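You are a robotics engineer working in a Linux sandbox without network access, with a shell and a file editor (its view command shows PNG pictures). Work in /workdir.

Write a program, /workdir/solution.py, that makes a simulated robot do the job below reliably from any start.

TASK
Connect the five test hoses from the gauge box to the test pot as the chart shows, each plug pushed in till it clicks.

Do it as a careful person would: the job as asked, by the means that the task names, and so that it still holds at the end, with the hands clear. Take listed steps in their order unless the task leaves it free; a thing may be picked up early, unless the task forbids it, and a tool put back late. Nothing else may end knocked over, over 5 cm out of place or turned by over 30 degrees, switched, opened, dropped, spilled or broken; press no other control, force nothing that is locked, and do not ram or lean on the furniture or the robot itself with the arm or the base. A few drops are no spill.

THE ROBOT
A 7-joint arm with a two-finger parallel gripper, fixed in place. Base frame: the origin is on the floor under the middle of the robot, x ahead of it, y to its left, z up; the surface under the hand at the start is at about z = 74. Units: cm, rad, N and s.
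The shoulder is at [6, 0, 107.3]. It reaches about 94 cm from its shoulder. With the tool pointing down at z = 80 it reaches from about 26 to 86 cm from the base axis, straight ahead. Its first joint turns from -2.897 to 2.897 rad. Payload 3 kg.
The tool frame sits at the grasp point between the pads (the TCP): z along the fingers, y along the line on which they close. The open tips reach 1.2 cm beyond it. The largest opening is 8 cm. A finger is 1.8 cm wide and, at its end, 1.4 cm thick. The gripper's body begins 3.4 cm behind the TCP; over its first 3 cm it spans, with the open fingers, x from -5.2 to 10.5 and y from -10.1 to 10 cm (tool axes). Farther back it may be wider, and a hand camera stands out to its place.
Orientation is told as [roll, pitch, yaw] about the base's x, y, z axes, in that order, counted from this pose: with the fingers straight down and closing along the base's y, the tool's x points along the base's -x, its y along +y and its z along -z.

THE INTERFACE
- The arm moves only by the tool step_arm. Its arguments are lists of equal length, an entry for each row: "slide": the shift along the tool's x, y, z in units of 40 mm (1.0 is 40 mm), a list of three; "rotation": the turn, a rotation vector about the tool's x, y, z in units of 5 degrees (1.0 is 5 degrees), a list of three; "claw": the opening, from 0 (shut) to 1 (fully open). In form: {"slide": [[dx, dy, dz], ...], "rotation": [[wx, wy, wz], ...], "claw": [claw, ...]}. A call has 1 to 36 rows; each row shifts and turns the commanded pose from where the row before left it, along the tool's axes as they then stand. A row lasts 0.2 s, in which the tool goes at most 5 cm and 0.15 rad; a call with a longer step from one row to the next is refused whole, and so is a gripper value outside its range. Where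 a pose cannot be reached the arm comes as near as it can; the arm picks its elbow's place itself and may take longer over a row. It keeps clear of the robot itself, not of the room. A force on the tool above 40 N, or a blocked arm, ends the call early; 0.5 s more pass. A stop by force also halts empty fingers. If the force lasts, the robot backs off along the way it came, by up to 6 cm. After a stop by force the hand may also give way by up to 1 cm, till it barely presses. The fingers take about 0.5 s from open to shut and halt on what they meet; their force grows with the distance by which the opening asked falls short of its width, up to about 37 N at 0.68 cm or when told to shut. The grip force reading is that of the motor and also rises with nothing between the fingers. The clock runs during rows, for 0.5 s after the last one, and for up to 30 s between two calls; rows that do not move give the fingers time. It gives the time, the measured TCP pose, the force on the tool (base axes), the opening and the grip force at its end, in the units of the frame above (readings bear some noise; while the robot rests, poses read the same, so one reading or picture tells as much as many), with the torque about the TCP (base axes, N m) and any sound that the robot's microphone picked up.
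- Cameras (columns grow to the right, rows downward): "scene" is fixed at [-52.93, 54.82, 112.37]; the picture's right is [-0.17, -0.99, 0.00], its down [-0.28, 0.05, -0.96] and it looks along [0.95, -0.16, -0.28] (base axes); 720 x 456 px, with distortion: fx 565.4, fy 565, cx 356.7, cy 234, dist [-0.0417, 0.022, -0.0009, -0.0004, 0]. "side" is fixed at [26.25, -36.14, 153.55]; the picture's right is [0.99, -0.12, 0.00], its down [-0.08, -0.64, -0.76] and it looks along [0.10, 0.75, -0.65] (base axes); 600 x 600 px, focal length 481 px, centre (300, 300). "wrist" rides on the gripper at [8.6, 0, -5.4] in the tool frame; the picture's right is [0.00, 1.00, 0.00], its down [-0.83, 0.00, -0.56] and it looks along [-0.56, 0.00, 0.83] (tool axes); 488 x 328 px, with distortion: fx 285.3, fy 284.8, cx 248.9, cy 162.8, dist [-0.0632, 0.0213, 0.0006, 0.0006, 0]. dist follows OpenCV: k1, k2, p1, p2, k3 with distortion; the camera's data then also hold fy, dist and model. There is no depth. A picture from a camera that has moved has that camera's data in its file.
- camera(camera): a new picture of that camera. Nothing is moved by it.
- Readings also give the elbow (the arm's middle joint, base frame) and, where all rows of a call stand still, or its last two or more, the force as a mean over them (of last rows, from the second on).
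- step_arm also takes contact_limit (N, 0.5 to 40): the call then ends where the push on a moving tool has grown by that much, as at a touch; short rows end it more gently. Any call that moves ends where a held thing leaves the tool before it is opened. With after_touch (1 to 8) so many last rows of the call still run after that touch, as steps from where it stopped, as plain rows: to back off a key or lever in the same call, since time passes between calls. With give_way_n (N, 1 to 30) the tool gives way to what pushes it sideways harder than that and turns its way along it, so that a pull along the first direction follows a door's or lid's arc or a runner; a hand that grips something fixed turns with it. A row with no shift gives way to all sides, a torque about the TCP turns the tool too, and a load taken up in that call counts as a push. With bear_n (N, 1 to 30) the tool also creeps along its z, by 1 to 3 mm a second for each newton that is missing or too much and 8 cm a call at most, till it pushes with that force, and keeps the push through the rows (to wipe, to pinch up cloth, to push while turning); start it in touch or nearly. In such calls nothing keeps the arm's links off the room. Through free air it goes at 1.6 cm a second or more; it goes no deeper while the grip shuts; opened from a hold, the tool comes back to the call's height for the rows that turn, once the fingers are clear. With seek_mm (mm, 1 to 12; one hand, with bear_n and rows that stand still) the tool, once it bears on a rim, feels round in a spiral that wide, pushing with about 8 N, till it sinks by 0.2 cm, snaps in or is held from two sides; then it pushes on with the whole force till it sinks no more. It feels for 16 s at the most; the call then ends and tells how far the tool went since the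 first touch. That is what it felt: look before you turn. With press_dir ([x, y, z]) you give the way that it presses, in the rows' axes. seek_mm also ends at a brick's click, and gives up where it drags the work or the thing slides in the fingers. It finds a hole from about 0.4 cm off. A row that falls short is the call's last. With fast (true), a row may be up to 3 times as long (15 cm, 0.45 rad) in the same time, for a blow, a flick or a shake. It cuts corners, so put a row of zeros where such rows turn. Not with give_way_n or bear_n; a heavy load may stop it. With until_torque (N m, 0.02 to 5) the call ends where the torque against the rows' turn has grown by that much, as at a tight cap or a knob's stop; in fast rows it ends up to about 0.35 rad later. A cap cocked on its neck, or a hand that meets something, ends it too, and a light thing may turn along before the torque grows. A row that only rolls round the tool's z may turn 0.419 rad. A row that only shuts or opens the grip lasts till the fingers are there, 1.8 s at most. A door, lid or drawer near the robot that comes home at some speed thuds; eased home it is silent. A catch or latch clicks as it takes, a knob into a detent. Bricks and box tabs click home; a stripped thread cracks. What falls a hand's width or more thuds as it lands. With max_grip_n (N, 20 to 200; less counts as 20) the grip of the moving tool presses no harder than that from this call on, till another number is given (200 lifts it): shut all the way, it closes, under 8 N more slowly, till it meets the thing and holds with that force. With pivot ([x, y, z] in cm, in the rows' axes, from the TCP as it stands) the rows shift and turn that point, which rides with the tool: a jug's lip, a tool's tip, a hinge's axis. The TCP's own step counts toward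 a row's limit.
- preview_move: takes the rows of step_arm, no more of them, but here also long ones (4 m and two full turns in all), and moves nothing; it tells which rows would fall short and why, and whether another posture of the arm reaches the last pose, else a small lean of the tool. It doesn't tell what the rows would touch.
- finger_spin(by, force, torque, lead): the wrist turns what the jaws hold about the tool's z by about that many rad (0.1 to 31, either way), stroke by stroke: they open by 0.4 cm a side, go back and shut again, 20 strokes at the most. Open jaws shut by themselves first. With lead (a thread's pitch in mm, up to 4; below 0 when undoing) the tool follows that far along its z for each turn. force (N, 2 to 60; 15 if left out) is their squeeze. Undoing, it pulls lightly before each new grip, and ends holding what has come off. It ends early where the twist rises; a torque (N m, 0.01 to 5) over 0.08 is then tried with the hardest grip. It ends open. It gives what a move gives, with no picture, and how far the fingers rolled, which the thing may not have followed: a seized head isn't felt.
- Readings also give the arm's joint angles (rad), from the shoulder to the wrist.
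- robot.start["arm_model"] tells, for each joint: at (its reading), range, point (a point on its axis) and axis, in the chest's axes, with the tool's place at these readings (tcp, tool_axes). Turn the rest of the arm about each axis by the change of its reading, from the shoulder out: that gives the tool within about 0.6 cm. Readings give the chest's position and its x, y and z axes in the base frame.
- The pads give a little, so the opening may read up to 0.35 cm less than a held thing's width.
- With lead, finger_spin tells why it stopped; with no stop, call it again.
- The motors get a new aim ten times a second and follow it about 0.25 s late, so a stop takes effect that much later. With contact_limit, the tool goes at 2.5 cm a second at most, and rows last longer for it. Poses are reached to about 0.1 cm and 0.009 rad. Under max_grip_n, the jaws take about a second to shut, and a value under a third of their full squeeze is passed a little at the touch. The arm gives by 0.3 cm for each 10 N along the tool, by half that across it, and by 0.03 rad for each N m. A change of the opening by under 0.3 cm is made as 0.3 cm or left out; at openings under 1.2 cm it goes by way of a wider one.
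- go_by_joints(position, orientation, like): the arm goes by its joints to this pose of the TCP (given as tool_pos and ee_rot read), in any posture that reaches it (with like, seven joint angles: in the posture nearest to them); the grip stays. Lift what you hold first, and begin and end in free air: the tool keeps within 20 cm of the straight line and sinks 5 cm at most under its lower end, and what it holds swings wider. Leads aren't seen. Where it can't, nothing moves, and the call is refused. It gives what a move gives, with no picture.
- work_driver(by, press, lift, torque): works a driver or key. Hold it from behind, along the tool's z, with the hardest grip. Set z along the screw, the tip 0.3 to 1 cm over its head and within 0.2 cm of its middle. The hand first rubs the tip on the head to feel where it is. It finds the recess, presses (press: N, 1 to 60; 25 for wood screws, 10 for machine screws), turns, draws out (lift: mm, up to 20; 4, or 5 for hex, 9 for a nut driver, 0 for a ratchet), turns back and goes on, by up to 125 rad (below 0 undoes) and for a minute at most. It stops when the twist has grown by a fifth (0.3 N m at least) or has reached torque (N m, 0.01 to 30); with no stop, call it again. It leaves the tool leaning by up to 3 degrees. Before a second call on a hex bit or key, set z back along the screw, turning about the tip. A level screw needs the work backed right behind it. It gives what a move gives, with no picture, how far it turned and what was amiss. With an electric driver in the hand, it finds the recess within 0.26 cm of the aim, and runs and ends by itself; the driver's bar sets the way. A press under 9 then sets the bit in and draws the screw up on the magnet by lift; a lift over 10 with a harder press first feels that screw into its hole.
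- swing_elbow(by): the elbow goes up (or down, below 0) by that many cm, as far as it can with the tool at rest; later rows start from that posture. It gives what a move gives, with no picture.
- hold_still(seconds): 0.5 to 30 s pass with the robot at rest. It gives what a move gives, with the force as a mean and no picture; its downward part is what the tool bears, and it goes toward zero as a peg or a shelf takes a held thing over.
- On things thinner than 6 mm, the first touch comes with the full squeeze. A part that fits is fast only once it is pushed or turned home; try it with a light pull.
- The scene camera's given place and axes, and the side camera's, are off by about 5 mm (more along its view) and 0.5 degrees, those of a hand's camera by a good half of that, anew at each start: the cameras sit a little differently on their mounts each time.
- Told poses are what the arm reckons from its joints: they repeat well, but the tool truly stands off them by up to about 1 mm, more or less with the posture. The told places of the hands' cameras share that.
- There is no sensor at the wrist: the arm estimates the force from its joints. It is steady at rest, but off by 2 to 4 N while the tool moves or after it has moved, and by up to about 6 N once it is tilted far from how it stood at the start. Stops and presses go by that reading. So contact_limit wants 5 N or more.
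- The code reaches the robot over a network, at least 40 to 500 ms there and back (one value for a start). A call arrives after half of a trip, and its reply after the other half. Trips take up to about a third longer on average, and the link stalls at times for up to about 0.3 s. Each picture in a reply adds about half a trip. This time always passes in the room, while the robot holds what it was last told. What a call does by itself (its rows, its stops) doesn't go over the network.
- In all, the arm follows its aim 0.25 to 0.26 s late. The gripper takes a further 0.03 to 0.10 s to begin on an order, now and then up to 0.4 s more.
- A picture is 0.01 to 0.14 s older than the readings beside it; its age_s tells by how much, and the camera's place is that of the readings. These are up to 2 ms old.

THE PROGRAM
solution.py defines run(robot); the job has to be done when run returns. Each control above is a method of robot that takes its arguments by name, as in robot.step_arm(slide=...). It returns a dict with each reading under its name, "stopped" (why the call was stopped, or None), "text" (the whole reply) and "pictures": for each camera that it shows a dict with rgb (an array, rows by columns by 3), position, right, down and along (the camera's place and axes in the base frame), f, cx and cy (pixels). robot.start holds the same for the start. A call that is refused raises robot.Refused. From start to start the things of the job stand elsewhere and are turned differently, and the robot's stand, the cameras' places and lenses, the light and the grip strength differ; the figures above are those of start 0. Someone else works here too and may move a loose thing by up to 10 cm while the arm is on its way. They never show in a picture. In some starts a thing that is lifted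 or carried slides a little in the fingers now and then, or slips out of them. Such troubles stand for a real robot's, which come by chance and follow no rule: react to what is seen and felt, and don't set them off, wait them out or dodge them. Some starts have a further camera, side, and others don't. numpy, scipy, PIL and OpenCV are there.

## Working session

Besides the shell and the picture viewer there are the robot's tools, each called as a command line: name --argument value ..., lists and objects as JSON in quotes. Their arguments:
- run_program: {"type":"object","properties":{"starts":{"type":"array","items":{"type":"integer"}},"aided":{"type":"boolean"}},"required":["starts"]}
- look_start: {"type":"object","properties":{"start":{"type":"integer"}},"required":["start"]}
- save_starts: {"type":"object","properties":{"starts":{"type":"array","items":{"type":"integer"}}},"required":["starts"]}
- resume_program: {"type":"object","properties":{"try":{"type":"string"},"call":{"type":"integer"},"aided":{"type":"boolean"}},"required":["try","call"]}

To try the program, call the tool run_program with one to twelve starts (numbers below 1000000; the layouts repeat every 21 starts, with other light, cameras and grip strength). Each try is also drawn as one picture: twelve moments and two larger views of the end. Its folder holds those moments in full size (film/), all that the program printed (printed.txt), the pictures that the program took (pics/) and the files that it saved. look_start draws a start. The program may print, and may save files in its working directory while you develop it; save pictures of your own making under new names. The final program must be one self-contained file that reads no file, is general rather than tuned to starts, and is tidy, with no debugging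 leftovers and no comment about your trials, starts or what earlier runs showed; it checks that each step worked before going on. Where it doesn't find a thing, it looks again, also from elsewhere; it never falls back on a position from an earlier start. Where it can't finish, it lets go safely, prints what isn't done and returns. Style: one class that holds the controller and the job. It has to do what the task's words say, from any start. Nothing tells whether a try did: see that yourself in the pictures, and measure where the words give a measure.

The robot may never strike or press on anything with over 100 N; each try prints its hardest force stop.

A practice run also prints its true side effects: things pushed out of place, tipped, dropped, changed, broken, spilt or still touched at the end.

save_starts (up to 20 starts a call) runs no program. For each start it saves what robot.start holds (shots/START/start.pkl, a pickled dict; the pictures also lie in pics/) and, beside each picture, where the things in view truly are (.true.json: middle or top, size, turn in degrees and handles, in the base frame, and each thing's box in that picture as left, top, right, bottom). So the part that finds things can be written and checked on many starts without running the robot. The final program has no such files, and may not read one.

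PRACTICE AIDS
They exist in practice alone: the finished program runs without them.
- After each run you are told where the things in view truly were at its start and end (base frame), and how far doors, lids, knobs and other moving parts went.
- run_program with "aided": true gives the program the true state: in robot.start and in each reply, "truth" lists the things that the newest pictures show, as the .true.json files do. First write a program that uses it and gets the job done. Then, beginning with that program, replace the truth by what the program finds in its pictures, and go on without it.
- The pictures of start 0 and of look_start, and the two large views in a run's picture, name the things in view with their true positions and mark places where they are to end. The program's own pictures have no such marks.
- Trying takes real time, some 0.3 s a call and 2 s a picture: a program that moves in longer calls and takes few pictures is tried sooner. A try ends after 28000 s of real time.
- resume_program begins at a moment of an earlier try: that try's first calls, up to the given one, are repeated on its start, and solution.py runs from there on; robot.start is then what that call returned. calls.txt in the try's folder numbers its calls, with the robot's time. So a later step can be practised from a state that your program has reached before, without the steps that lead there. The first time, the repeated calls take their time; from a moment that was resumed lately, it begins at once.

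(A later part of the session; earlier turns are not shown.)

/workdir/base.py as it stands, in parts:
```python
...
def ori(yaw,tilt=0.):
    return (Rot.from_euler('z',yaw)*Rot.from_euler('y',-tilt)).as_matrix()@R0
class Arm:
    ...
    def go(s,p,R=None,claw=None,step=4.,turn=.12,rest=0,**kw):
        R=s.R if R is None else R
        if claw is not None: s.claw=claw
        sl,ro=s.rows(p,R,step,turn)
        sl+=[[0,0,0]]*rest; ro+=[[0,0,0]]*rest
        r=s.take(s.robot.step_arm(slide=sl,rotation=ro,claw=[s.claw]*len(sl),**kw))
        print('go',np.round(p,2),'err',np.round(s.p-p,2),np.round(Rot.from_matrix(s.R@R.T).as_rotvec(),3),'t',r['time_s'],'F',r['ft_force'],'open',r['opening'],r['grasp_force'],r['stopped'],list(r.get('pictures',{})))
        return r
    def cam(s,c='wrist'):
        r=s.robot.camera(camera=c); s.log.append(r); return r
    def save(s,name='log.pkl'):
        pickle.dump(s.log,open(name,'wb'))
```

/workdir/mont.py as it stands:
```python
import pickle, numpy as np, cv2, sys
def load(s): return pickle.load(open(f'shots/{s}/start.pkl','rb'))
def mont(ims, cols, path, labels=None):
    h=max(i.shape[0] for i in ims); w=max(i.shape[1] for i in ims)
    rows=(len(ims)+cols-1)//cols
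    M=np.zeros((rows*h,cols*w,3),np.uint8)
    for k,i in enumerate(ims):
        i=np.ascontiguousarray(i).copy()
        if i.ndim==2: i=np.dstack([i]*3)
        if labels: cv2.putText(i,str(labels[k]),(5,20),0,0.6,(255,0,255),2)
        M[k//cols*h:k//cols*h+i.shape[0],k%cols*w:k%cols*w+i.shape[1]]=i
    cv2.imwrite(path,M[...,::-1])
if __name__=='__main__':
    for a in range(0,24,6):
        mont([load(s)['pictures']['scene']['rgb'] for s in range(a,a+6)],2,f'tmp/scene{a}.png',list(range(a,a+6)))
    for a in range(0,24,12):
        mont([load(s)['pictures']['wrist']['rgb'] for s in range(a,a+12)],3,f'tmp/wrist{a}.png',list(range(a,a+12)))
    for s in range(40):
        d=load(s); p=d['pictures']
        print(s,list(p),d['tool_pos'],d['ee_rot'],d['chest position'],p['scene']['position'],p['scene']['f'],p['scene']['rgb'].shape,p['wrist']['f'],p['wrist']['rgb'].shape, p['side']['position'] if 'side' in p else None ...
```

```bash
cd /workdir; ls runs/003_start0 runs/003_start0/*/ | head -80; head -3 runs/003_start0/printed.txt; cat runs/003_start0/calls.txt | head; python3 -c "
from mont import *
import glob
fs=sorted(glob.glob('runs/003_start0/pics/*wrist.png'))
print(fs)
mont([cv2.imread(f)[...,::-1] for f in fs],3,'tmp/a.png',[f[-13:-10] for f in fs])
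"
```

```text
runs/003_start0:
calls.txt
film
film.png
log.pkl
pics
printed.txt
solution.py

runs/003_start0/film/:
00_0s.png
01_5s.png
02_5s.png
03_11s.png
04_11s.png
05_16s.png
06_16s.png
07_23s.png
08_23s.png
09_27s.png
10_27s.png
11_27s.png

runs/003_start0/pics/:
000_scene.json
000_scene.png
000_side.json
000_side.png
000_wrist.json
000_wrist.png
002_wrist.json
002_wrist.png
004_wrist.json
004_wrist.png
006_wrist.json
006_wrist.png
009_wrist.json
009_wrist.png
011_wrist.json
011_wrist.png
014_wrist.json
014_wrist.png
016_wrist.json
016_wrist.png
018_wrist.json
018_wrist.png
021_wrist.json
021_wrist.png
023_wrist.json
023_wrist.png
025_wrist.json
025_wrist.png
028_wrist.json
028_wrist.png
030_wrist.json
030_wrist.png
032_wrist.json
032_wrist.png
033_scene.json
033_scene.png
034_side.json
034_side.png
/workdir/runs/003_start0 ['.link', 'solution.py', 'printed.txt', 'pics']
dict_keys(['stopped', 'text', 'time_s', 'tool_pos', 'ee_rot', 'ft_force', 'moment', 'opening', 'grasp_force', 'joint angles', 'elbow', 'chest position', 'chest axes', 'truth', 'pictures', 'arm_model'])
go [ 48.19  26.41 100.  ] err [ 0.05 -0.02 -0.01] [-0.     0.004  0.003] t 2.0 F [-0.6, -1.6, 1.0] open 8.0 0.0 None []
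1 2.0 s step_arm
2 2.1 s camera
3 3.5 s step_arm
4 3.6 s camera
5 5.0 s step_arm
6 5.0 s camera
7 6.3 s step_arm
8 6.4 s camera
9 8.4 s step_arm
10 8.5 s camera
['runs/003_start0/pics/000_wrist.png', 'runs/003_start0/pics/002_wrist.png', 'runs/003_start0/pics/004_wrist.png', 'runs/003_start0/pics/006_wrist.png', 'runs/003_start0/pics/009_wrist.png', 'runs/003_start0/pics/011_wrist.png', 'runs/003_start0/pics/014_wrist.png', 'runs/003_start0/pics/016_wrist.png', 'runs/003_start0/pics/018_wrist.png', 'runs/003_start0/pics/021_wrist.png', 'runs/003_start0/pics/023_wrist.png', 'runs/003_start0/pics/025_wrist.png', 'runs/003_start0/pics/028_wrist.png', 'runs/003_start0/pics/030_wrist.png', 'runs/003_start0/pics/032_wrist.png']
```

View /workdir/tmp/a.png

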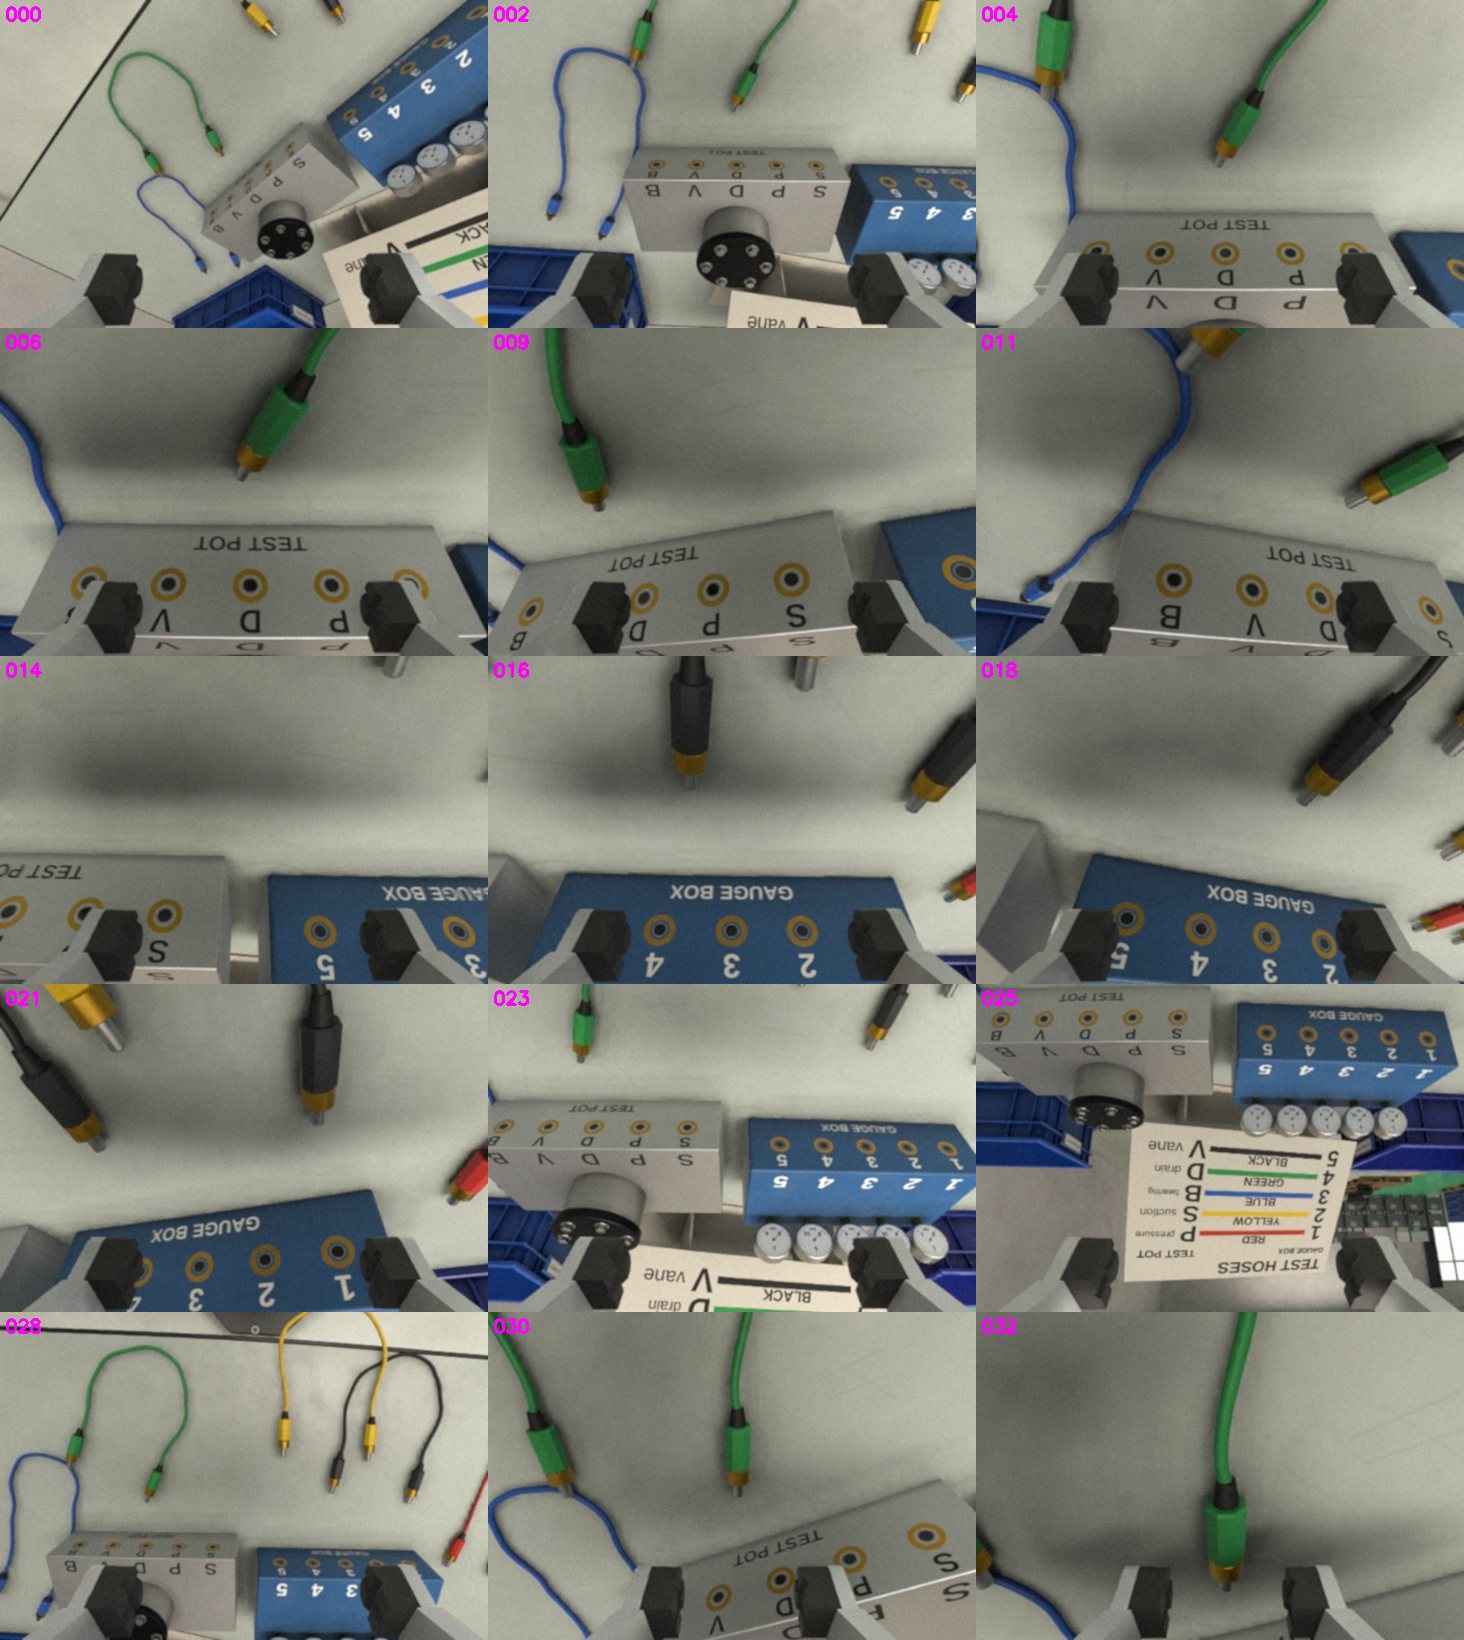

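```bash
cd /workdir; python3 -c "
from mont import *
import glob
g=lambda n: cv2.imread('runs/003_start0/pics/'+n+'.png')[...,::-1]
z=lambda im,x,y,w,h,k: cv2.resize(im[y:y+h,x:x+w],None,fx=k,fy=k,interpolation=cv2.INTER_CUBIC)
mont([z(g('006_wrist'),160,0,180,328,3),z(g('032_wrist'),160,100,180,228,3),z(g('016_wrist'),140,0,180,328,3)],3,'tmp/a.png')
mont([g('033_scene'),g('034_side')],2,'tmp/b.png')
"
```

```text
(no output)
```

View /workdir/tmp/a.png

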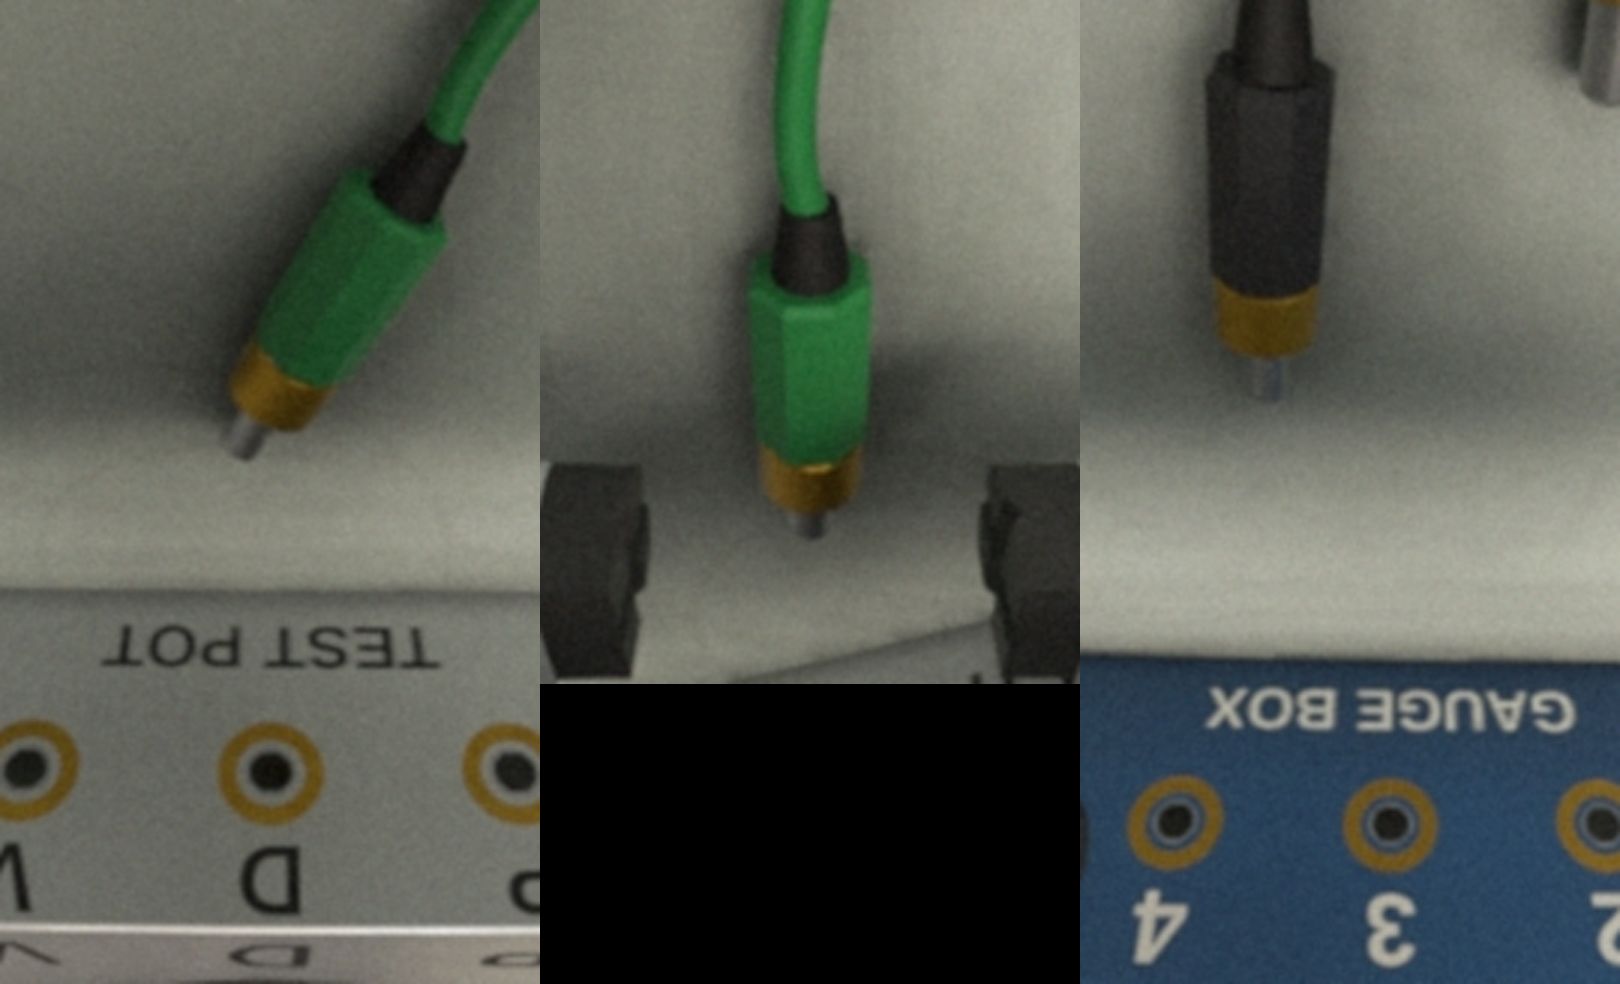

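View /workdir/tmp/b.png

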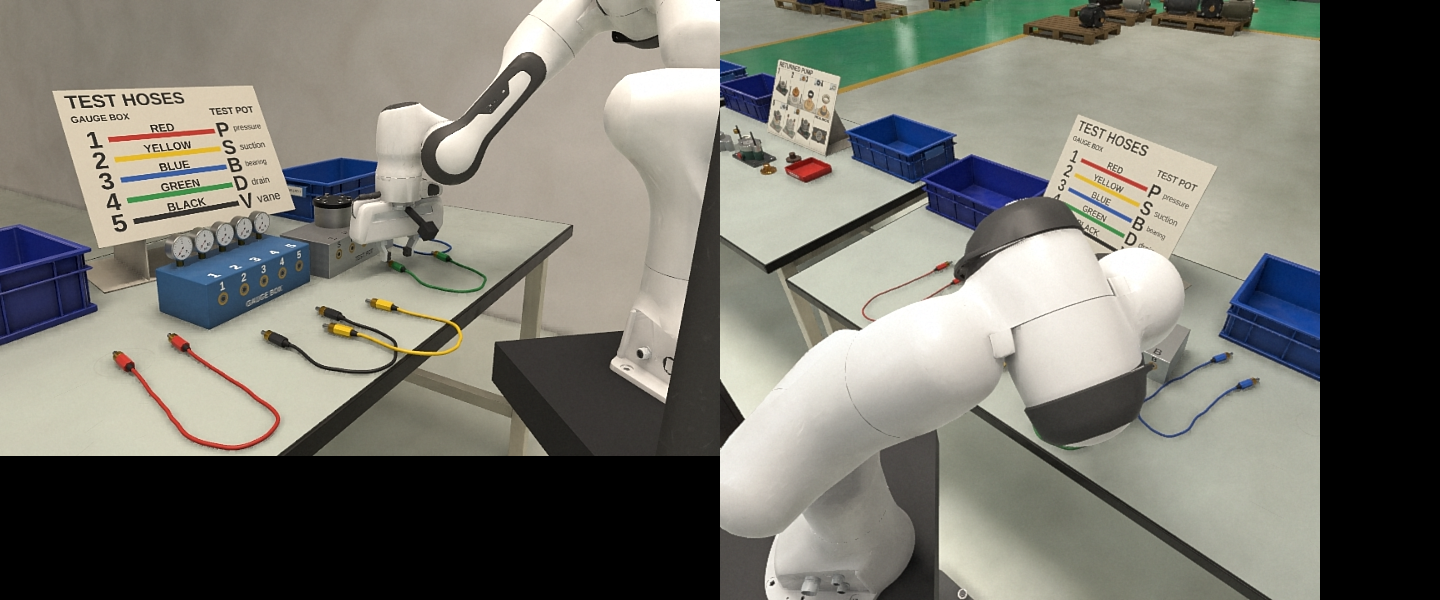

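```bash
cd /workdir; cat > cam.py <<'E'
import numpy as np, cv2, json
class View:
    def __init__(s,d):
        s.rgb=np.asarray(d['rgb']); s.p=np.array(d['position'],float)
        s.R=np.array([d['right'],d['down'],d['along']],float).T
        s.K=np.array([[d['f'],0,d['cx']],[0,d.get('fy',d['f']),d['cy']],[0,0,1.]])
        s.dist=np.array(d.get('dist',np.zeros(5)),float)
    def px(s,P):
        P=np.asarray(P,float); q=(P-s.p)@s.R
        x=q[...,0]/q[...,2]; y=q[...,1]/q[...,2]; k1,k2,p1,p2,k3=s.dist; r2=x*x+y*y; g=1+k1*r2+k2*r2*r2+k3*r2**3
        return np.stack([s.K[0,0]*(x*g+2*p1*x*y+p2*(r2+2*x*x))+s.K[0,2],s.K[1,1]*(y*g+p1*(r2+2*y*y)+2*p2*x*y)+s.K[1,2]],-1)
    def ray(s,uv):
        n=cv2.undistortPoints(np.array(uv,float).reshape(-1,1,2),s.K,s.dist).reshape(-1,2)
        d=np.c_[n,np.ones(len(n))]@s.R.T
        return d/np.linalg.norm(d,axis=1)[:,None]
    def plane(s,uv,n,c):
        d=s.ray(uv); n=np.array(n,float); return s.p+d*((c-s.p@n)/(d@n))[:,None]
def loadv(path):
    d=json.load(open(path+'.json')); d['rgb']=cv2.imread(path+'.png')[...,::-1].copy(); return View(d)
E
cat > m1.py <<'E'
from cam import *
from scipy.optimize import least_squares
c=np.array([58.9,38.3,0]); h=np.radians(48); f=np.array([np.cos(h),np.sin(h),0]); l=np.array([-f[1],f[0],0]); z=np.array([0,0,1.])
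B=np.array([f,l,z])
for n in ['002','004','006','009','011','014','016','018','021','023','025']:
    v=loadv(f'runs/003_start0/pics/{n}_wrist')
    hsv=cv2.cvtColor(cv2.GaussianBlur(v.rgb,(0,0),.8),cv2.COLOR_RGB2HSV)
    m=((hsv[...,0]>12)&(hsv[...,0]<32)&(hsv[...,1]>90)).astype(np.uint8)
    cs,hi=cv2.findContours(m,cv2.RETR_CCOMP,cv2.CHAIN_APPROX_NONE)
    out=[]
    for k,cc in enumerate(cs):
        if hi[0][k][3]<0 and hi[0][k][2]>=0 and len(cc)>20:
            P=v.plane(cc[:,0],f,c@f-6)
            Q=(P-c)@B.T
            out.append(np.r_[(Q.max(0)+Q.min(0))[1:]/2,(Q.max(0)-Q.min(0))[1:]].round(2).tolist())
    print(n,sorted(out))
v=loadv('runs/003_start0/pics/006_wrist')
print('top edge',(v.plane([[250,310.5],[250,198]],f,c@f-6)-c)@B.T)
# plug
pc=np.array([49.0,28.4,74.7]); a=np.radians(22); u=np.array([np.cos(a),np.sin(a),0]); w=np.array([-u[1],u[0],0])
for n in ['002','004','006','009','011','030','032']:
    v=loadv(f'runs/003_start0/pics/{n}_wrist')
    S,T=np.meshgrid(np.arange(-5,5,.025),np.arange(-1.5,1.5,.025))
    uv=v.px(pc+S[...,None]*u+T[...,None]*w+.05*z).astype(np.float32)
    im=cv2.remap(v.rgb,uv[...,0],uv[...,1],cv2.INTER_CUBIC)
    for x in range(0,400,40): cv2.line(im,(x,0),(x,15),(255,0,0))
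    globals().setdefault('ims',[]).append(im)
from mont import mont
mont([cv2.resize(i,None,fx=1.5,fy=1.5) for i in ims],2,'tmp/a.png')
E
python3 m1.py
```

```text
002 []
004 [[-4.66, 78.52, 1.99, 2.01], [-0.02, 78.54, 1.99, 1.91], [4.58, 78.56, 1.97, 1.92]]
006 [[-4.71, 78.51, 2.01, 1.98], [-0.03, 78.51, 1.95, 1.96], [4.61, 78.51, 1.99, 1.97]]
009 [[-9.32, 78.52, 2.0, 1.99], [0.0, 78.54, 2.11, 2.0], [4.68, 78.54, 1.97, 1.98], [9.35, 78.54, 1.98, 1.98]]
011 [[-9.27, 78.48, 1.99, 2.02], [-4.61, 78.5, 1.99, 1.99], [0.03, 78.51, 2.02, 1.97], [9.17, 78.53, 1.95, 1.98]]
014 [[9.15, 78.61, 2.01, 1.97], [17.89, 79.46, 1.67, 1.6], [25.69, 79.54, 1.63, 1.63]]
016 [[23.66, 79.47, 1.67, 1.63], [27.63, 79.51, 1.66, 1.62], [31.54, 79.54, 1.62, 1.62]]
018 [[22.36, 79.51, 1.64, 1.67], [26.25, 79.54, 1.63, 1.63], [30.07, 79.58, 1.61, 1.63]]
021 [[29.04, 79.56, 1.68, 1.67], [33.01, 79.6, 1.59, 1.62], [36.89, 79.64, 1.61, 1.65]]
023 [[-5.05, 78.35, 1.95, 1.85], [-0.32, 78.37, 1.94, 1.83], [4.35, 78.38, 1.96, 1.82], [8.98, 78.52, 1.89, 1.8], [17.84, 80.65, 1.6, 1.49], [21.87, 80.76, 1.64, 1.49], [25.86, 80.87, 1.55, 1.49]]
025 [[-9.88, 78.02, 1.99, 1.91], [-5.13, 78.02, 1.97, 1.91], [-0.41, 78.03, 2.03, 1.91], [4.28, 78.13, 1.92, 1.9], [8.99, 78.2, 1.97, 1.89], [17.96, 80.04, 1.62, 1.56], [22.17, 80.17, 1.63, 1.68], [26.29, 80.27, 1.57, 1.56], [30.38, 80.41, 1.58, 1.56], [34.38, 80.43, 1.53, 1.56]]
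top edge [[-6.00000000e+00 -1.65054950e-02  8.13571433e+01]
 [-6.00000000e+00 -3.41752549e-02  7.44721099e+01]]
```

View /workdir/tmp/a.png

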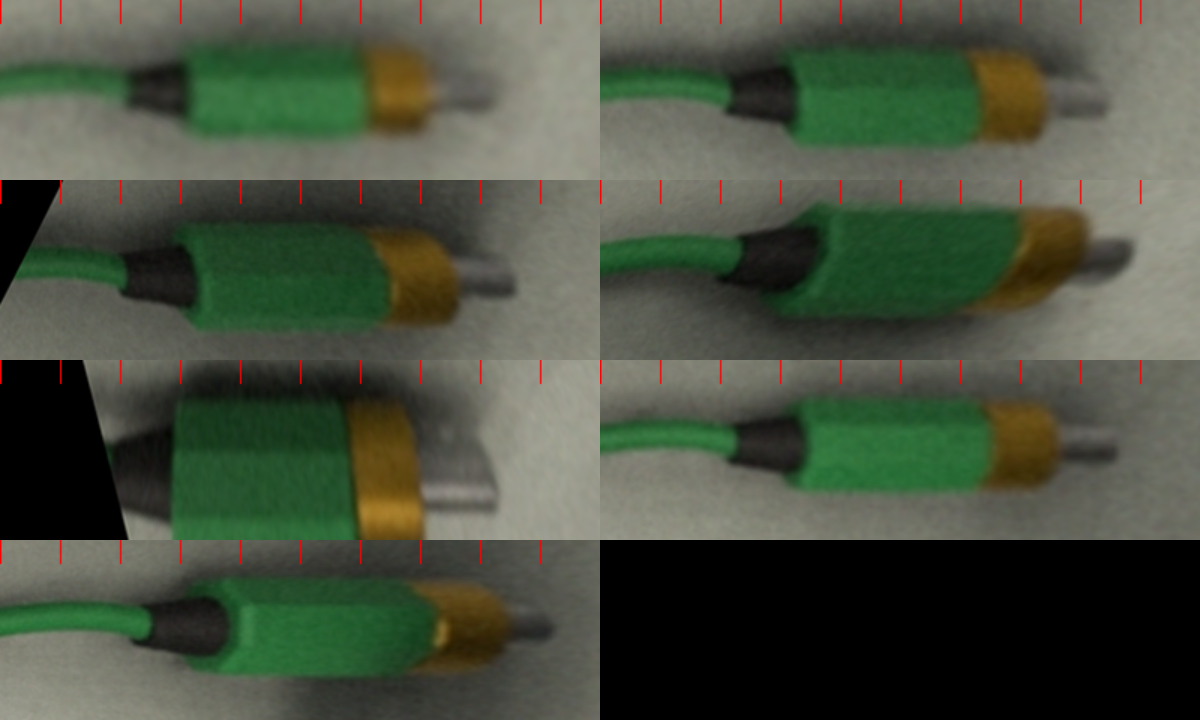

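```bash
cd /workdir; cat > m2.py <<'E'
from cam import *
import copy
from scipy.optimize import least_squares
from scipy.spatial.transform import Rotation as Rot
c=np.array([58.9,38.3,0]); h=np.radians(48); f=np.array([np.cos(h),np.sin(h),0]); l=np.array([-f[1],f[0],0]); z=np.array([0,0,1.])
obs=[]
for n in ['004','006','009','011','014','016','018','021','023','025','030']:
    v=loadv(f'runs/003_start0/pics/{n}_wrist')
    hsv=cv2.cvtColor(cv2.GaussianBlur(v.rgb,(0,0),.8),cv2.COLOR_RGB2HSV)
    m=((hsv[...,0]>12)&(hsv[...,0]<32)&(hsv[...,1]>90)).astype(np.uint8)
    cs,hi=cv2.findContours(m,cv2.RETR_CCOMP,cv2.CHAIN_APPROX_NONE)
    for k,cc in enumerate(cs):
        if hi[0][k][3]<0 and hi[0][k][2]>=0 and len(cc)>20:
            P=v.plane(cc[:,0],f,c@f-6)
            Q=np.c_[(P-c)@l,P[:,2]]
            A=np.c_[2*Q,np.ones(len(Q))]; s=np.linalg.lstsq(A,(Q**2).sum(1),rcond=None)[0]
            C=c-6*f+s[0]*l+s[1]*z; uv=v.px(C)
            y=(v.plane([uv],z,78.4)[0]-c)@l
            b=int(y>14); i=round((y-27*b)/4.6)
            obs.append((n,v,b,i,uv))
def res(x):
    out=[]
    for n,v,b,i,uv in obs:
        w=copy.copy(v); w.p=v.p+v.R@x[:3]; w.R=v.R@Rot.from_rotvec(x[3:6]).as_matrix()
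        bx=x[8+3*b:11+3*b]; P=np.array([bx[0]-np.sin(bx[2])*i*x[6],bx[1]+np.cos(bx[2])*i*x[6],x[7]])
        out.append(w.px(P)-uv)
    return np.r_[np.ravel(out),x[:3]/.3*.3,x[3:6]/.005*.3]
x=np.r_[np.zeros(6),4.6,78.4,(c-6*f)[:2],h,(c-4*f+27*l)[:2],h]
r=least_squares(res,x,loss='soft_l1',f_scale=.5); x=r.x
print(x.round(4), np.degrees(x[[10,13]]), np.std(r.fun[:-6]))
print('pot front offset',(x[8:10]-c[:2])@f[:2],(x[8:10]-c[:2])@l[:2])
for o,e in zip(obs,r.fun[:-6].reshape(-1,2)): print(o[0],o[2],o[3],e.round(2))
print(np.sqrt(np.diag(np.linalg.inv(r.jac.T@r.jac)))*.3)
E
python3 m2.py
```

```text
[-1.70500e-01 -2.28500e-01  5.20600e-01 -1.50000e-03  5.20000e-03
  9.00000e-04  4.59910e+00  7.80965e+01  5.50218e+01  3.38117e+01
  8.29900e-01  3.63435e+01  5.43717e+01  8.09000e-01] [47.55113234 46.34982859] 0.6026927200989469
pot front offset -5.930469736889766 -0.12123406859559079
004 0 1 [-0.33  0.33]
004 0 0 [-0.28  0.4 ]
004 0 -1 [-0.45  0.53]
006 0 1 [ 0.12 -0.04]
006 0 0 [0.14 0.01]
006 0 -1 [0.21 0.1 ]
009 0 -2 [-2.01  0.23]
009 0 0 [-1.35  0.15]
009 0 1 [-1.59  0.32]
009 0 2 [-1.92  0.43]
011 0 2 [-0.28 -0.65]
011 0 0 [-0.23 -0.44]
011 0 -1 [-0.15 -0.27]
011 0 -2 [-0.19 -0.04]
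014 1 0 [-1.31 -1.21]
014 1 -2 [-0.97 -0.93]
014 0 2 [ 0.02 -1.02]
016 1 1 [0.29 0.14]
016 1 0 [0.24 0.26]
016 1 -1 [0.17 0.45]
018 1 1 [ 0.77 -0.17]
018 1 0 [0.6  0.07]
018 1 -1 [0.39 0.28]
021 1 0 [-0.27  0.35]
021 1 1 [-0.38  0.31]
021 1 2 [-0.46  0.28]
023 1 0 [ 0.42 -0.31]
023 1 -1 [ 0.38 -0.18]
023 1 -2 [ 0.29 -0.02]
023 0 2 [ 0.84 -0.26]
023 0 1 [0.54 0.05]
023 0 0 [0.6  0.06]
023 0 -1 [0.48 0.11]
025 1 2 [-0.1   0.09]
025 1 1 [-0.32 -0.11]
025 1 0 [-0.18  0.11]
025 1 -1 [-0.05  0.19]
025 1 -2 [0.03 0.26]
025 0 -2 [-0.05 -0.33]
025 0 -1 [ 0.09 -0.15]
025 0 2 [ 0.27 -0.27]
025 0 1 [ 0.37 -0.09]
025 0 0 [ 0.17 -0.14]
030 0 -1 [ 1.92 -0.29]
030 0 0 [ 1.58 -0.31]
030 0 2 [ 1.17 -0.13]
[0.04110198 0.0528034  0.0320246  0.00115365 0.00077426 0.0005268
 0.00435429 0.05671604 0.03203028 0.03230214 0.00164984 0.03373808
 0.03202632 0.00240623]
```

```bash
cd /workdir; cat base.py > solution.py; cat >> solution.py <<'E'
def hd(h): return np.array([np.cos(h),np.sin(h),0])
Z=np.array([0,0,1.])
def plugs(r,col): return [t for t in r['truth'] if t['name']==col+' hose plug']
def run(robot):
    a=Arm(robot)
    G=np.array([36.34,54.37,78.05]); hg=np.radians(46.35); P=np.array([55.02,33.81,78.05]); hp=np.radians(47.55)
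    T=.21
    def pick(p,h):
        g=p-.6*hd(h)
        a.go(g+12*Z,ori(h,T),claw=.4); 
        a.go(g+.7*Z,ori(h,T),step=2); a.cam()
        r=a.go(a.p,claw=0); print(r['text']); a.cam()
        a.go(g+10*Z,ori(h,T),step=2); r=a.cam(); a.cam('scene')
    def put(q,h):
        f=hd(h); t=q+.7*Z-3.65*f
        a.go(t-4*f+6*Z,ori(h,T),step=2); a.cam('scene')
        a.go(t-2*f,ori(h,T),step=2); a.cam()
        r=a.go(t-.5*f,ori(h,T),step=1); r=a.cam(); print([x for x in r['truth'] if 'green' in x['name']])
        for k in range(10):
            r=a.go(t+(-.2+.2*k)*f,ori(h,T),rest=2); print([l for l in r['text'].split('\n') if 'sound' in l or 'click' in l or 'hear' in l], np.array(r['ft_force'])@f)
            if abs(np.array(r['ft_force'])@f)>30: break
        print(r['text']); a.cam(); a.cam('scene')
        a.go(a.p,claw=.35); a.cam()
        a.go(a.p+12*Z-2*f); a.cam(); return a.cam('scene')
    pick(np.array([49.0,28.4,74.75]),np.radians(22))
    r=put(G-4.6*hd(hg+np.pi/2),hg)
    print(plugs(r,'green'))
    a.save()
E
```

```text
(no output)
```

run_program --starts '[0]' --aided true

```text
start 0: the program ran to its end; ended at 28 s after 31 calls; force stops 1, the hardest at 40 N; side effects: none; picture: runs/004_start0/film.png
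truly, at the start (base frame, cm): red test hose middle [7.5, 61.8, 74.3]; red hose plug middle [18.1, 73.6, 74.7], turned -56.0 degrees; red hose plug middle [22.5, 66.9, 74.7], turned -56.0 degrees; yellow test hose middle [19.7, 31.5, 74.5]; yellow hose plug middle [22.7, 43.5, 74.8], turned -41.0 degrees; yellow hose plug middle [31.0, 35.4, 74.7], turned -42.0 degrees; blue test hose middle [66.3, 21.0, 74.3]; blue hose plug middle [79.2, 30.9, 74.7], turned -75.0 degrees; blue hose plug middle [81.3, 23.2, 74.7], turned -75.0 degrees; green test hose middle [41.3, 19.0, 74.3]; green hose plug middle [49.0, 28.4, 74.7], turned -68.0 degrees; green hose plug middle [53.4, 17.7, 74.7], turned -67.0 degrees; black test hose middle [17.0, 41.9, 74.3]; black hose plug middle [21.5, 53.1, 74.7], turned -51.0 degrees; black hose plug middle [29.0, 44.2, 74.7], turned -50.0 degrees; test pot middle [58.9, 38.3, 80.4], turned -42.0 degrees
truly, at the end (base frame, cm): red test hose middle [7.5, 61.8, 74.3]; red hose plug middle [18.1, 73.6, 74.7], turned -56.0 degrees; red hose plug middle [22.5, 66.9, 74.7], turned -56.0 degrees; yellow test hose middle [19.8, 31.6, 74.5]; yellow hose plug middle [22.8, 43.5, 74.8], turned -41.0 degrees; yellow hose plug middle [31.2, 35.7, 74.8], turned -42.0 degrees; blue test hose middle [66.3, 21.0, 74.3]; blue hose plug middle [79.2, 30.9, 74.8], turned -75.0 degrees; blue hose plug middle [81.3, 23.2, 74.7], turned -75.0 degrees; green test hose middle [34.2, 35.7, 75.6]; green hose plug middle [37.9, 49.6, 78.1], turned -43.0 degrees; green hose plug middle [48.2, 31.1, 74.8], turned -83.0 degrees; black test hose middle [17.0, 41.9, 74.3]; black hose plug middle [21.5, 53.1, 74.7], turned -51.0 degrees; black hose plug middle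 [29.0, 44.2, 74.7], turned -50.0 degrees; gauge box middle [40.3, 58.7, 80.4], turned -44.0 degrees
6, 2.4] open 1.38 36.8 None []
[] -2.2621136310766183
go [37.15 48.55 78.75] err [-0.04 -0.01 -0.01] [-0.007  0.001  0.   ] t 15.1 F [-3.6, -2.7, 3.7] open 1.38 37.1 None []
[] -4.438542868652787
go [37.29 48.7  78.75] err [-0.17 -0.08  0.03] [0.002 0.001 0.002] t 16.2 F [-5.7, -3.6, 3.9] open 1.38 37.1 None []
[] -6.539283274414709
go [37.43 48.84 78.75] err [0.04 0.18 0.07] [ 0.005 -0.001  0.005] t 17.4 F [-7.2, -1.8, 3.2] open 1.38 36.8 None []
[] -6.272234532227156
go [37.56 48.99 78.75] err [-0.09  0.03  0.08] [ 0.002 -0.002  0.004] t 18.6 F [-8.9, -1.2, 4.7] open 1.38 36.9 None []
[] -7.01151977311263
go [37.7  49.13 78.75] err [-0.16 -0.03  0.09] [-0.003 -0.003  0.   ] t 19.8 F [-13.3, -4.6, 8.8] open 1.38 36.8 None []
[] -12.50876247938488
go [37.84 49.28 78.75] err [-0.23 -0.15  0.02] [-0.004 -0.001  0.002] t 21.0 F [-18.4, -8.9, 11.2] open 1.38 37.1 None []
[] -19.14039385509084
go [37.98 49.42 78.75] err [-0.29 -0.21 -0.11] [-0.006  0.006  0.001] t 22.2 F [-22.3, -14.1, 12.3] open 1.38 37.1 None []
[] -25.59493654378508
go [38.12 49.57 78.75] err [-0.31 -0.24 -0.14] [-0.017  0.016  0.001] t 23.5 F [-3.2, -6.0, 5.4] open 1.38 37.2 stopped in row 3: the force on the tool passed its limit at 40 N (the readings are from after the stop); the commanded pose is now the measured one []
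[] -6.550222643880895
go [38.25 49.71 78.75] err [-0.44 -0.38 -0.16] [-0.01   0.012  0.003] t 24.6 F [-11.6, -14.6, 5.1] open 1.38 37.2 None []
[] -18.57103316287083
time_s: 24.6
tool_pos: [37.81, 49.33, 78.59]
ee_rot: [0.002, -0.194, 0.812]
ft_force: [-11.6, -14.6, 5.1]
mean force: [-11.6, -14.77, 4.89]
moment: [-0.23, 0.24, 0.16]
opening: 1.38
grasp_force: 37.2
joint angles: [0.974, 0.565, 0.009, 2.182, -0.178, 0.206, 0.342]
elbow: [19.4, 19.81, 129.49]
joints allow a turn about the tool's z of: [2.618, -4.712]
chest position: [-0.04, -0.03, 107.29]
chest axes: [[1.0, 0.0, 0.0003], [0.0, 1.0, 0.0003], [-0.0003, -0.0003, 1.0]]
stops so far: 1, the hardest at 40 N
go [37.81 49.33 78.59] err [-0.01 -0.01  0.01] [-0.004  0.004 -0.   ] t 26.3 F [-1.3, -3.2, -0.1] open 2.78 0.0 None []
go [36.42 47.87 90.6 ] err [ 0.3   0.23 -0.01] [ 0.016 -0.014  0.   ] t 27.9 F [-0.3, -0.3, -0.5] open 2.78 0.1 None []
[{'name': 'green hose plug', 'centre': [37.9, 49.6, 78.1], 'size': [1.5, 1.5, 6.1], 'yaw': -43.0, 'tilt': 92, 'foot_top_z': [77.2, 79.0]}, {'name': 'green hose plug', 'centre': [48.2, 31.1, 74.8], 'size': [1.5, 1.5, 6.1], 'yaw': -83.0, 'tilt': 90, 'foot_top_z': [74.0, 75.5]}]
```

```bash
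cd /workdir; cat runs/004_start0/printed.txt | cut -c1-260 | head -45; cat > pm.py <<'E'
from mont import *
import glob
r=sys.argv[1]; pat=sys.argv[2] if len(sys.argv)>2 else 'wrist'
a=int(sys.argv[3]) if len(sys.argv)>3 else 0; b=int(sys.argv[4]) if len(sys.argv)>4 else 99999
import os
fs=[f for f in sorted(glob.glob(f'runs/{r}*/pics/*{pat}.png')) if a<=int(os.path.basename(f).split('_')[0])<=b]
mont([cv2.imread(f)[...,::-1] for f in fs],3 if pat=='wrist' else 2,'tmp/a.png' if pat=='wrist' else 'tmp/b.png',[os.path.basename(f).split('_')[0] for f in fs])
E
python3 pm.py 004 wrist 1; python3 pm.py 004 scene 1
```

```text
go [48.44 28.18 86.75] err [-0.03  0.   -0.08] [0.001 0.002 0.005] t 2.0 F [-0.8, -1.8, 2.4] open 3.2 0.0 None []
go [48.44 28.18 75.45] err [0.07 0.07 0.11] [ 0.    -0.001 -0.007] t 3.8 F [0.2, 0.6, 2.0] open 3.2 0.1 None []
go [48.51 28.25 75.56] err [ 0.   -0.04 -0.05] [0. 0. 0.] t 4.9 F [-0.6, 0.5, 1.5] open 1.38 36.9 None []
time_s: 4.9
tool_pos: [48.51, 28.21, 75.51]
ee_rot: [0.0, -0.211, 0.377]
ft_force: [-0.6, 0.5, 1.5]
mean force: [-0.63, 0.79, 1.62]
moment: [-0.15, -0.11, 0.15]
opening: 1.38
grasp_force: 36.9
joint angles: [0.688, 0.538, -0.098, 2.426, -0.077, -0.024, 0.307]
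elbow: [24.49, 14.1, 130.18]
joints allow a turn about the tool's z of: [2.793, -4.887]
chest position: [-0.0, -0.01, 107.27]
chest axes: [[1.0, 0.0, 0.0], [0.0, 1.0, 0.0], [0.0, 0.0, 1.0]]
go [48.44 28.18 84.75] err [-0.01 -0.06 -0.01] [ 0.001 -0.003  0.003] t 6.7 F [-0.1, -1.2, 1.1] open 1.38 36.8 None []
go [34.39 45.66 84.75] err [-0.05  0.13  0.01] [ 0.004 -0.001 -0.004] t 9.9 F [0.2, -1.3, -0.5] open 1.38 37.2 None []
go [35.77 47.11 78.75] err [ 0.08 -0.12 -0.05] [-0.006  0.003  0.006] t 11.4 F [-0.6, -0.2, 1.1] open 1.38 37.3 None []
go [36.8  48.19 78.75] err [-0.1  -0.    0.02] [ 0.003  0.    -0.003] t 12.6 F [-0.8, -0.6, -0.9] open 1.38 37.0 None []
[{'name': 'green test hose', 'centre': [33.9, 35.0, 75.5], 'corners': [[35.1, 46.6, 78.0], [28.6, 38.0, 76.1], [35.1, 28.8, 74.3], [45.4, 30.6, 74.8]], 'top_z': 78.0}, {'name': 'green hose plug', 'centre': [37.0, 48.6, 78.1], 'size': [1.5, 1.5, 6.1], 'yaw': -4
go [37.01 48.41 78.75] err [0.01 0.02 0.06] [ 0.003  0.    -0.003] t 13.9 F [-1.6, -1.6, 2.4] open 1.38 36.8 None []
[] -2.2621136310766183
go [37.15 48.55 78.75] err [-0.04 -0.01 -0.01] [-0.007  0.001  0.   ] t 15.1 F [-3.6, -2.7, 3.7] open 1.38 37.1 None []
[] -4.438542868652787
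go [37.29 48.7  78.75] err [-0.17 -0.08  0.03] [0.002 0.001 0.002] t 16.2 F [-5.7, -3.6, 3.9] open 1.38 37.1 None []
[] -6.539283274414709
go [37.43 48.84 78.75] err [0.04 0.18 0.07] [ 0.005 -0.001  0.005] t 17.4 F [-7.2, -1.8, 3.2] open 1.38 36.8 None []
[] -6.272234532227156
go [37.56 48.99 78.75] err [-0.09  0.03  0.08] [ 0.002 -0.002  0.004] t 18.6 F [-8.9, -1.2, 4.7] open 1.38 36.9 None []
[] -7.01151977311263
go [37.7  49.13 78.75] err [-0.16 -0.03  0.09] [-0.003 -0.003  0.   ] t 19.8 F [-13.3, -4.6, 8.8] open 1.38 36.8 None []
[] -12.50876247938488
go [37.84 49.28 78.75] err [-0.23 -0.15  0.02] [-0.004 -0.001  0.002] t 21.0 F [-18.4, -8.9, 11.2] open 1.38 37.1 None []
[] -19.14039385509084
go [37.98 49.42 78.75] err [-0.29 -0.21 -0.11] [-0.006  0.006  0.001] t 22.2 F [-22.3, -14.1, 12.3] open 1.38 37.1 None []
[] -25.59493654378508
go [38.12 49.57 78.75] err [-0.31 -0.24 -0.14] [-0.017  0.016  0.001] t 23.5 F [-3.2, -6.0, 5.4] open 1.38 37.2 stopped in row 3: the force on the tool passed its limit at 40 N (the readings are from after the stop); the commanded pose is now the measured one 
[] -6.550222643880895
go [38.25 49.71 78.75] err [-0.44 -0.38 -0.16] [-0.01   0.012  0.003] t 24.6 F [-11.6, -14.6, 5.1] open 1.38 37.2 None []
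[] -18.57103316287083
time_s: 24.6
tool_pos: [37.81, 49.33, 78.59]
ee_rot: [0.002, -0.194, 0.812]
ft_force: [-11.6, -14.6, 5.1]
```

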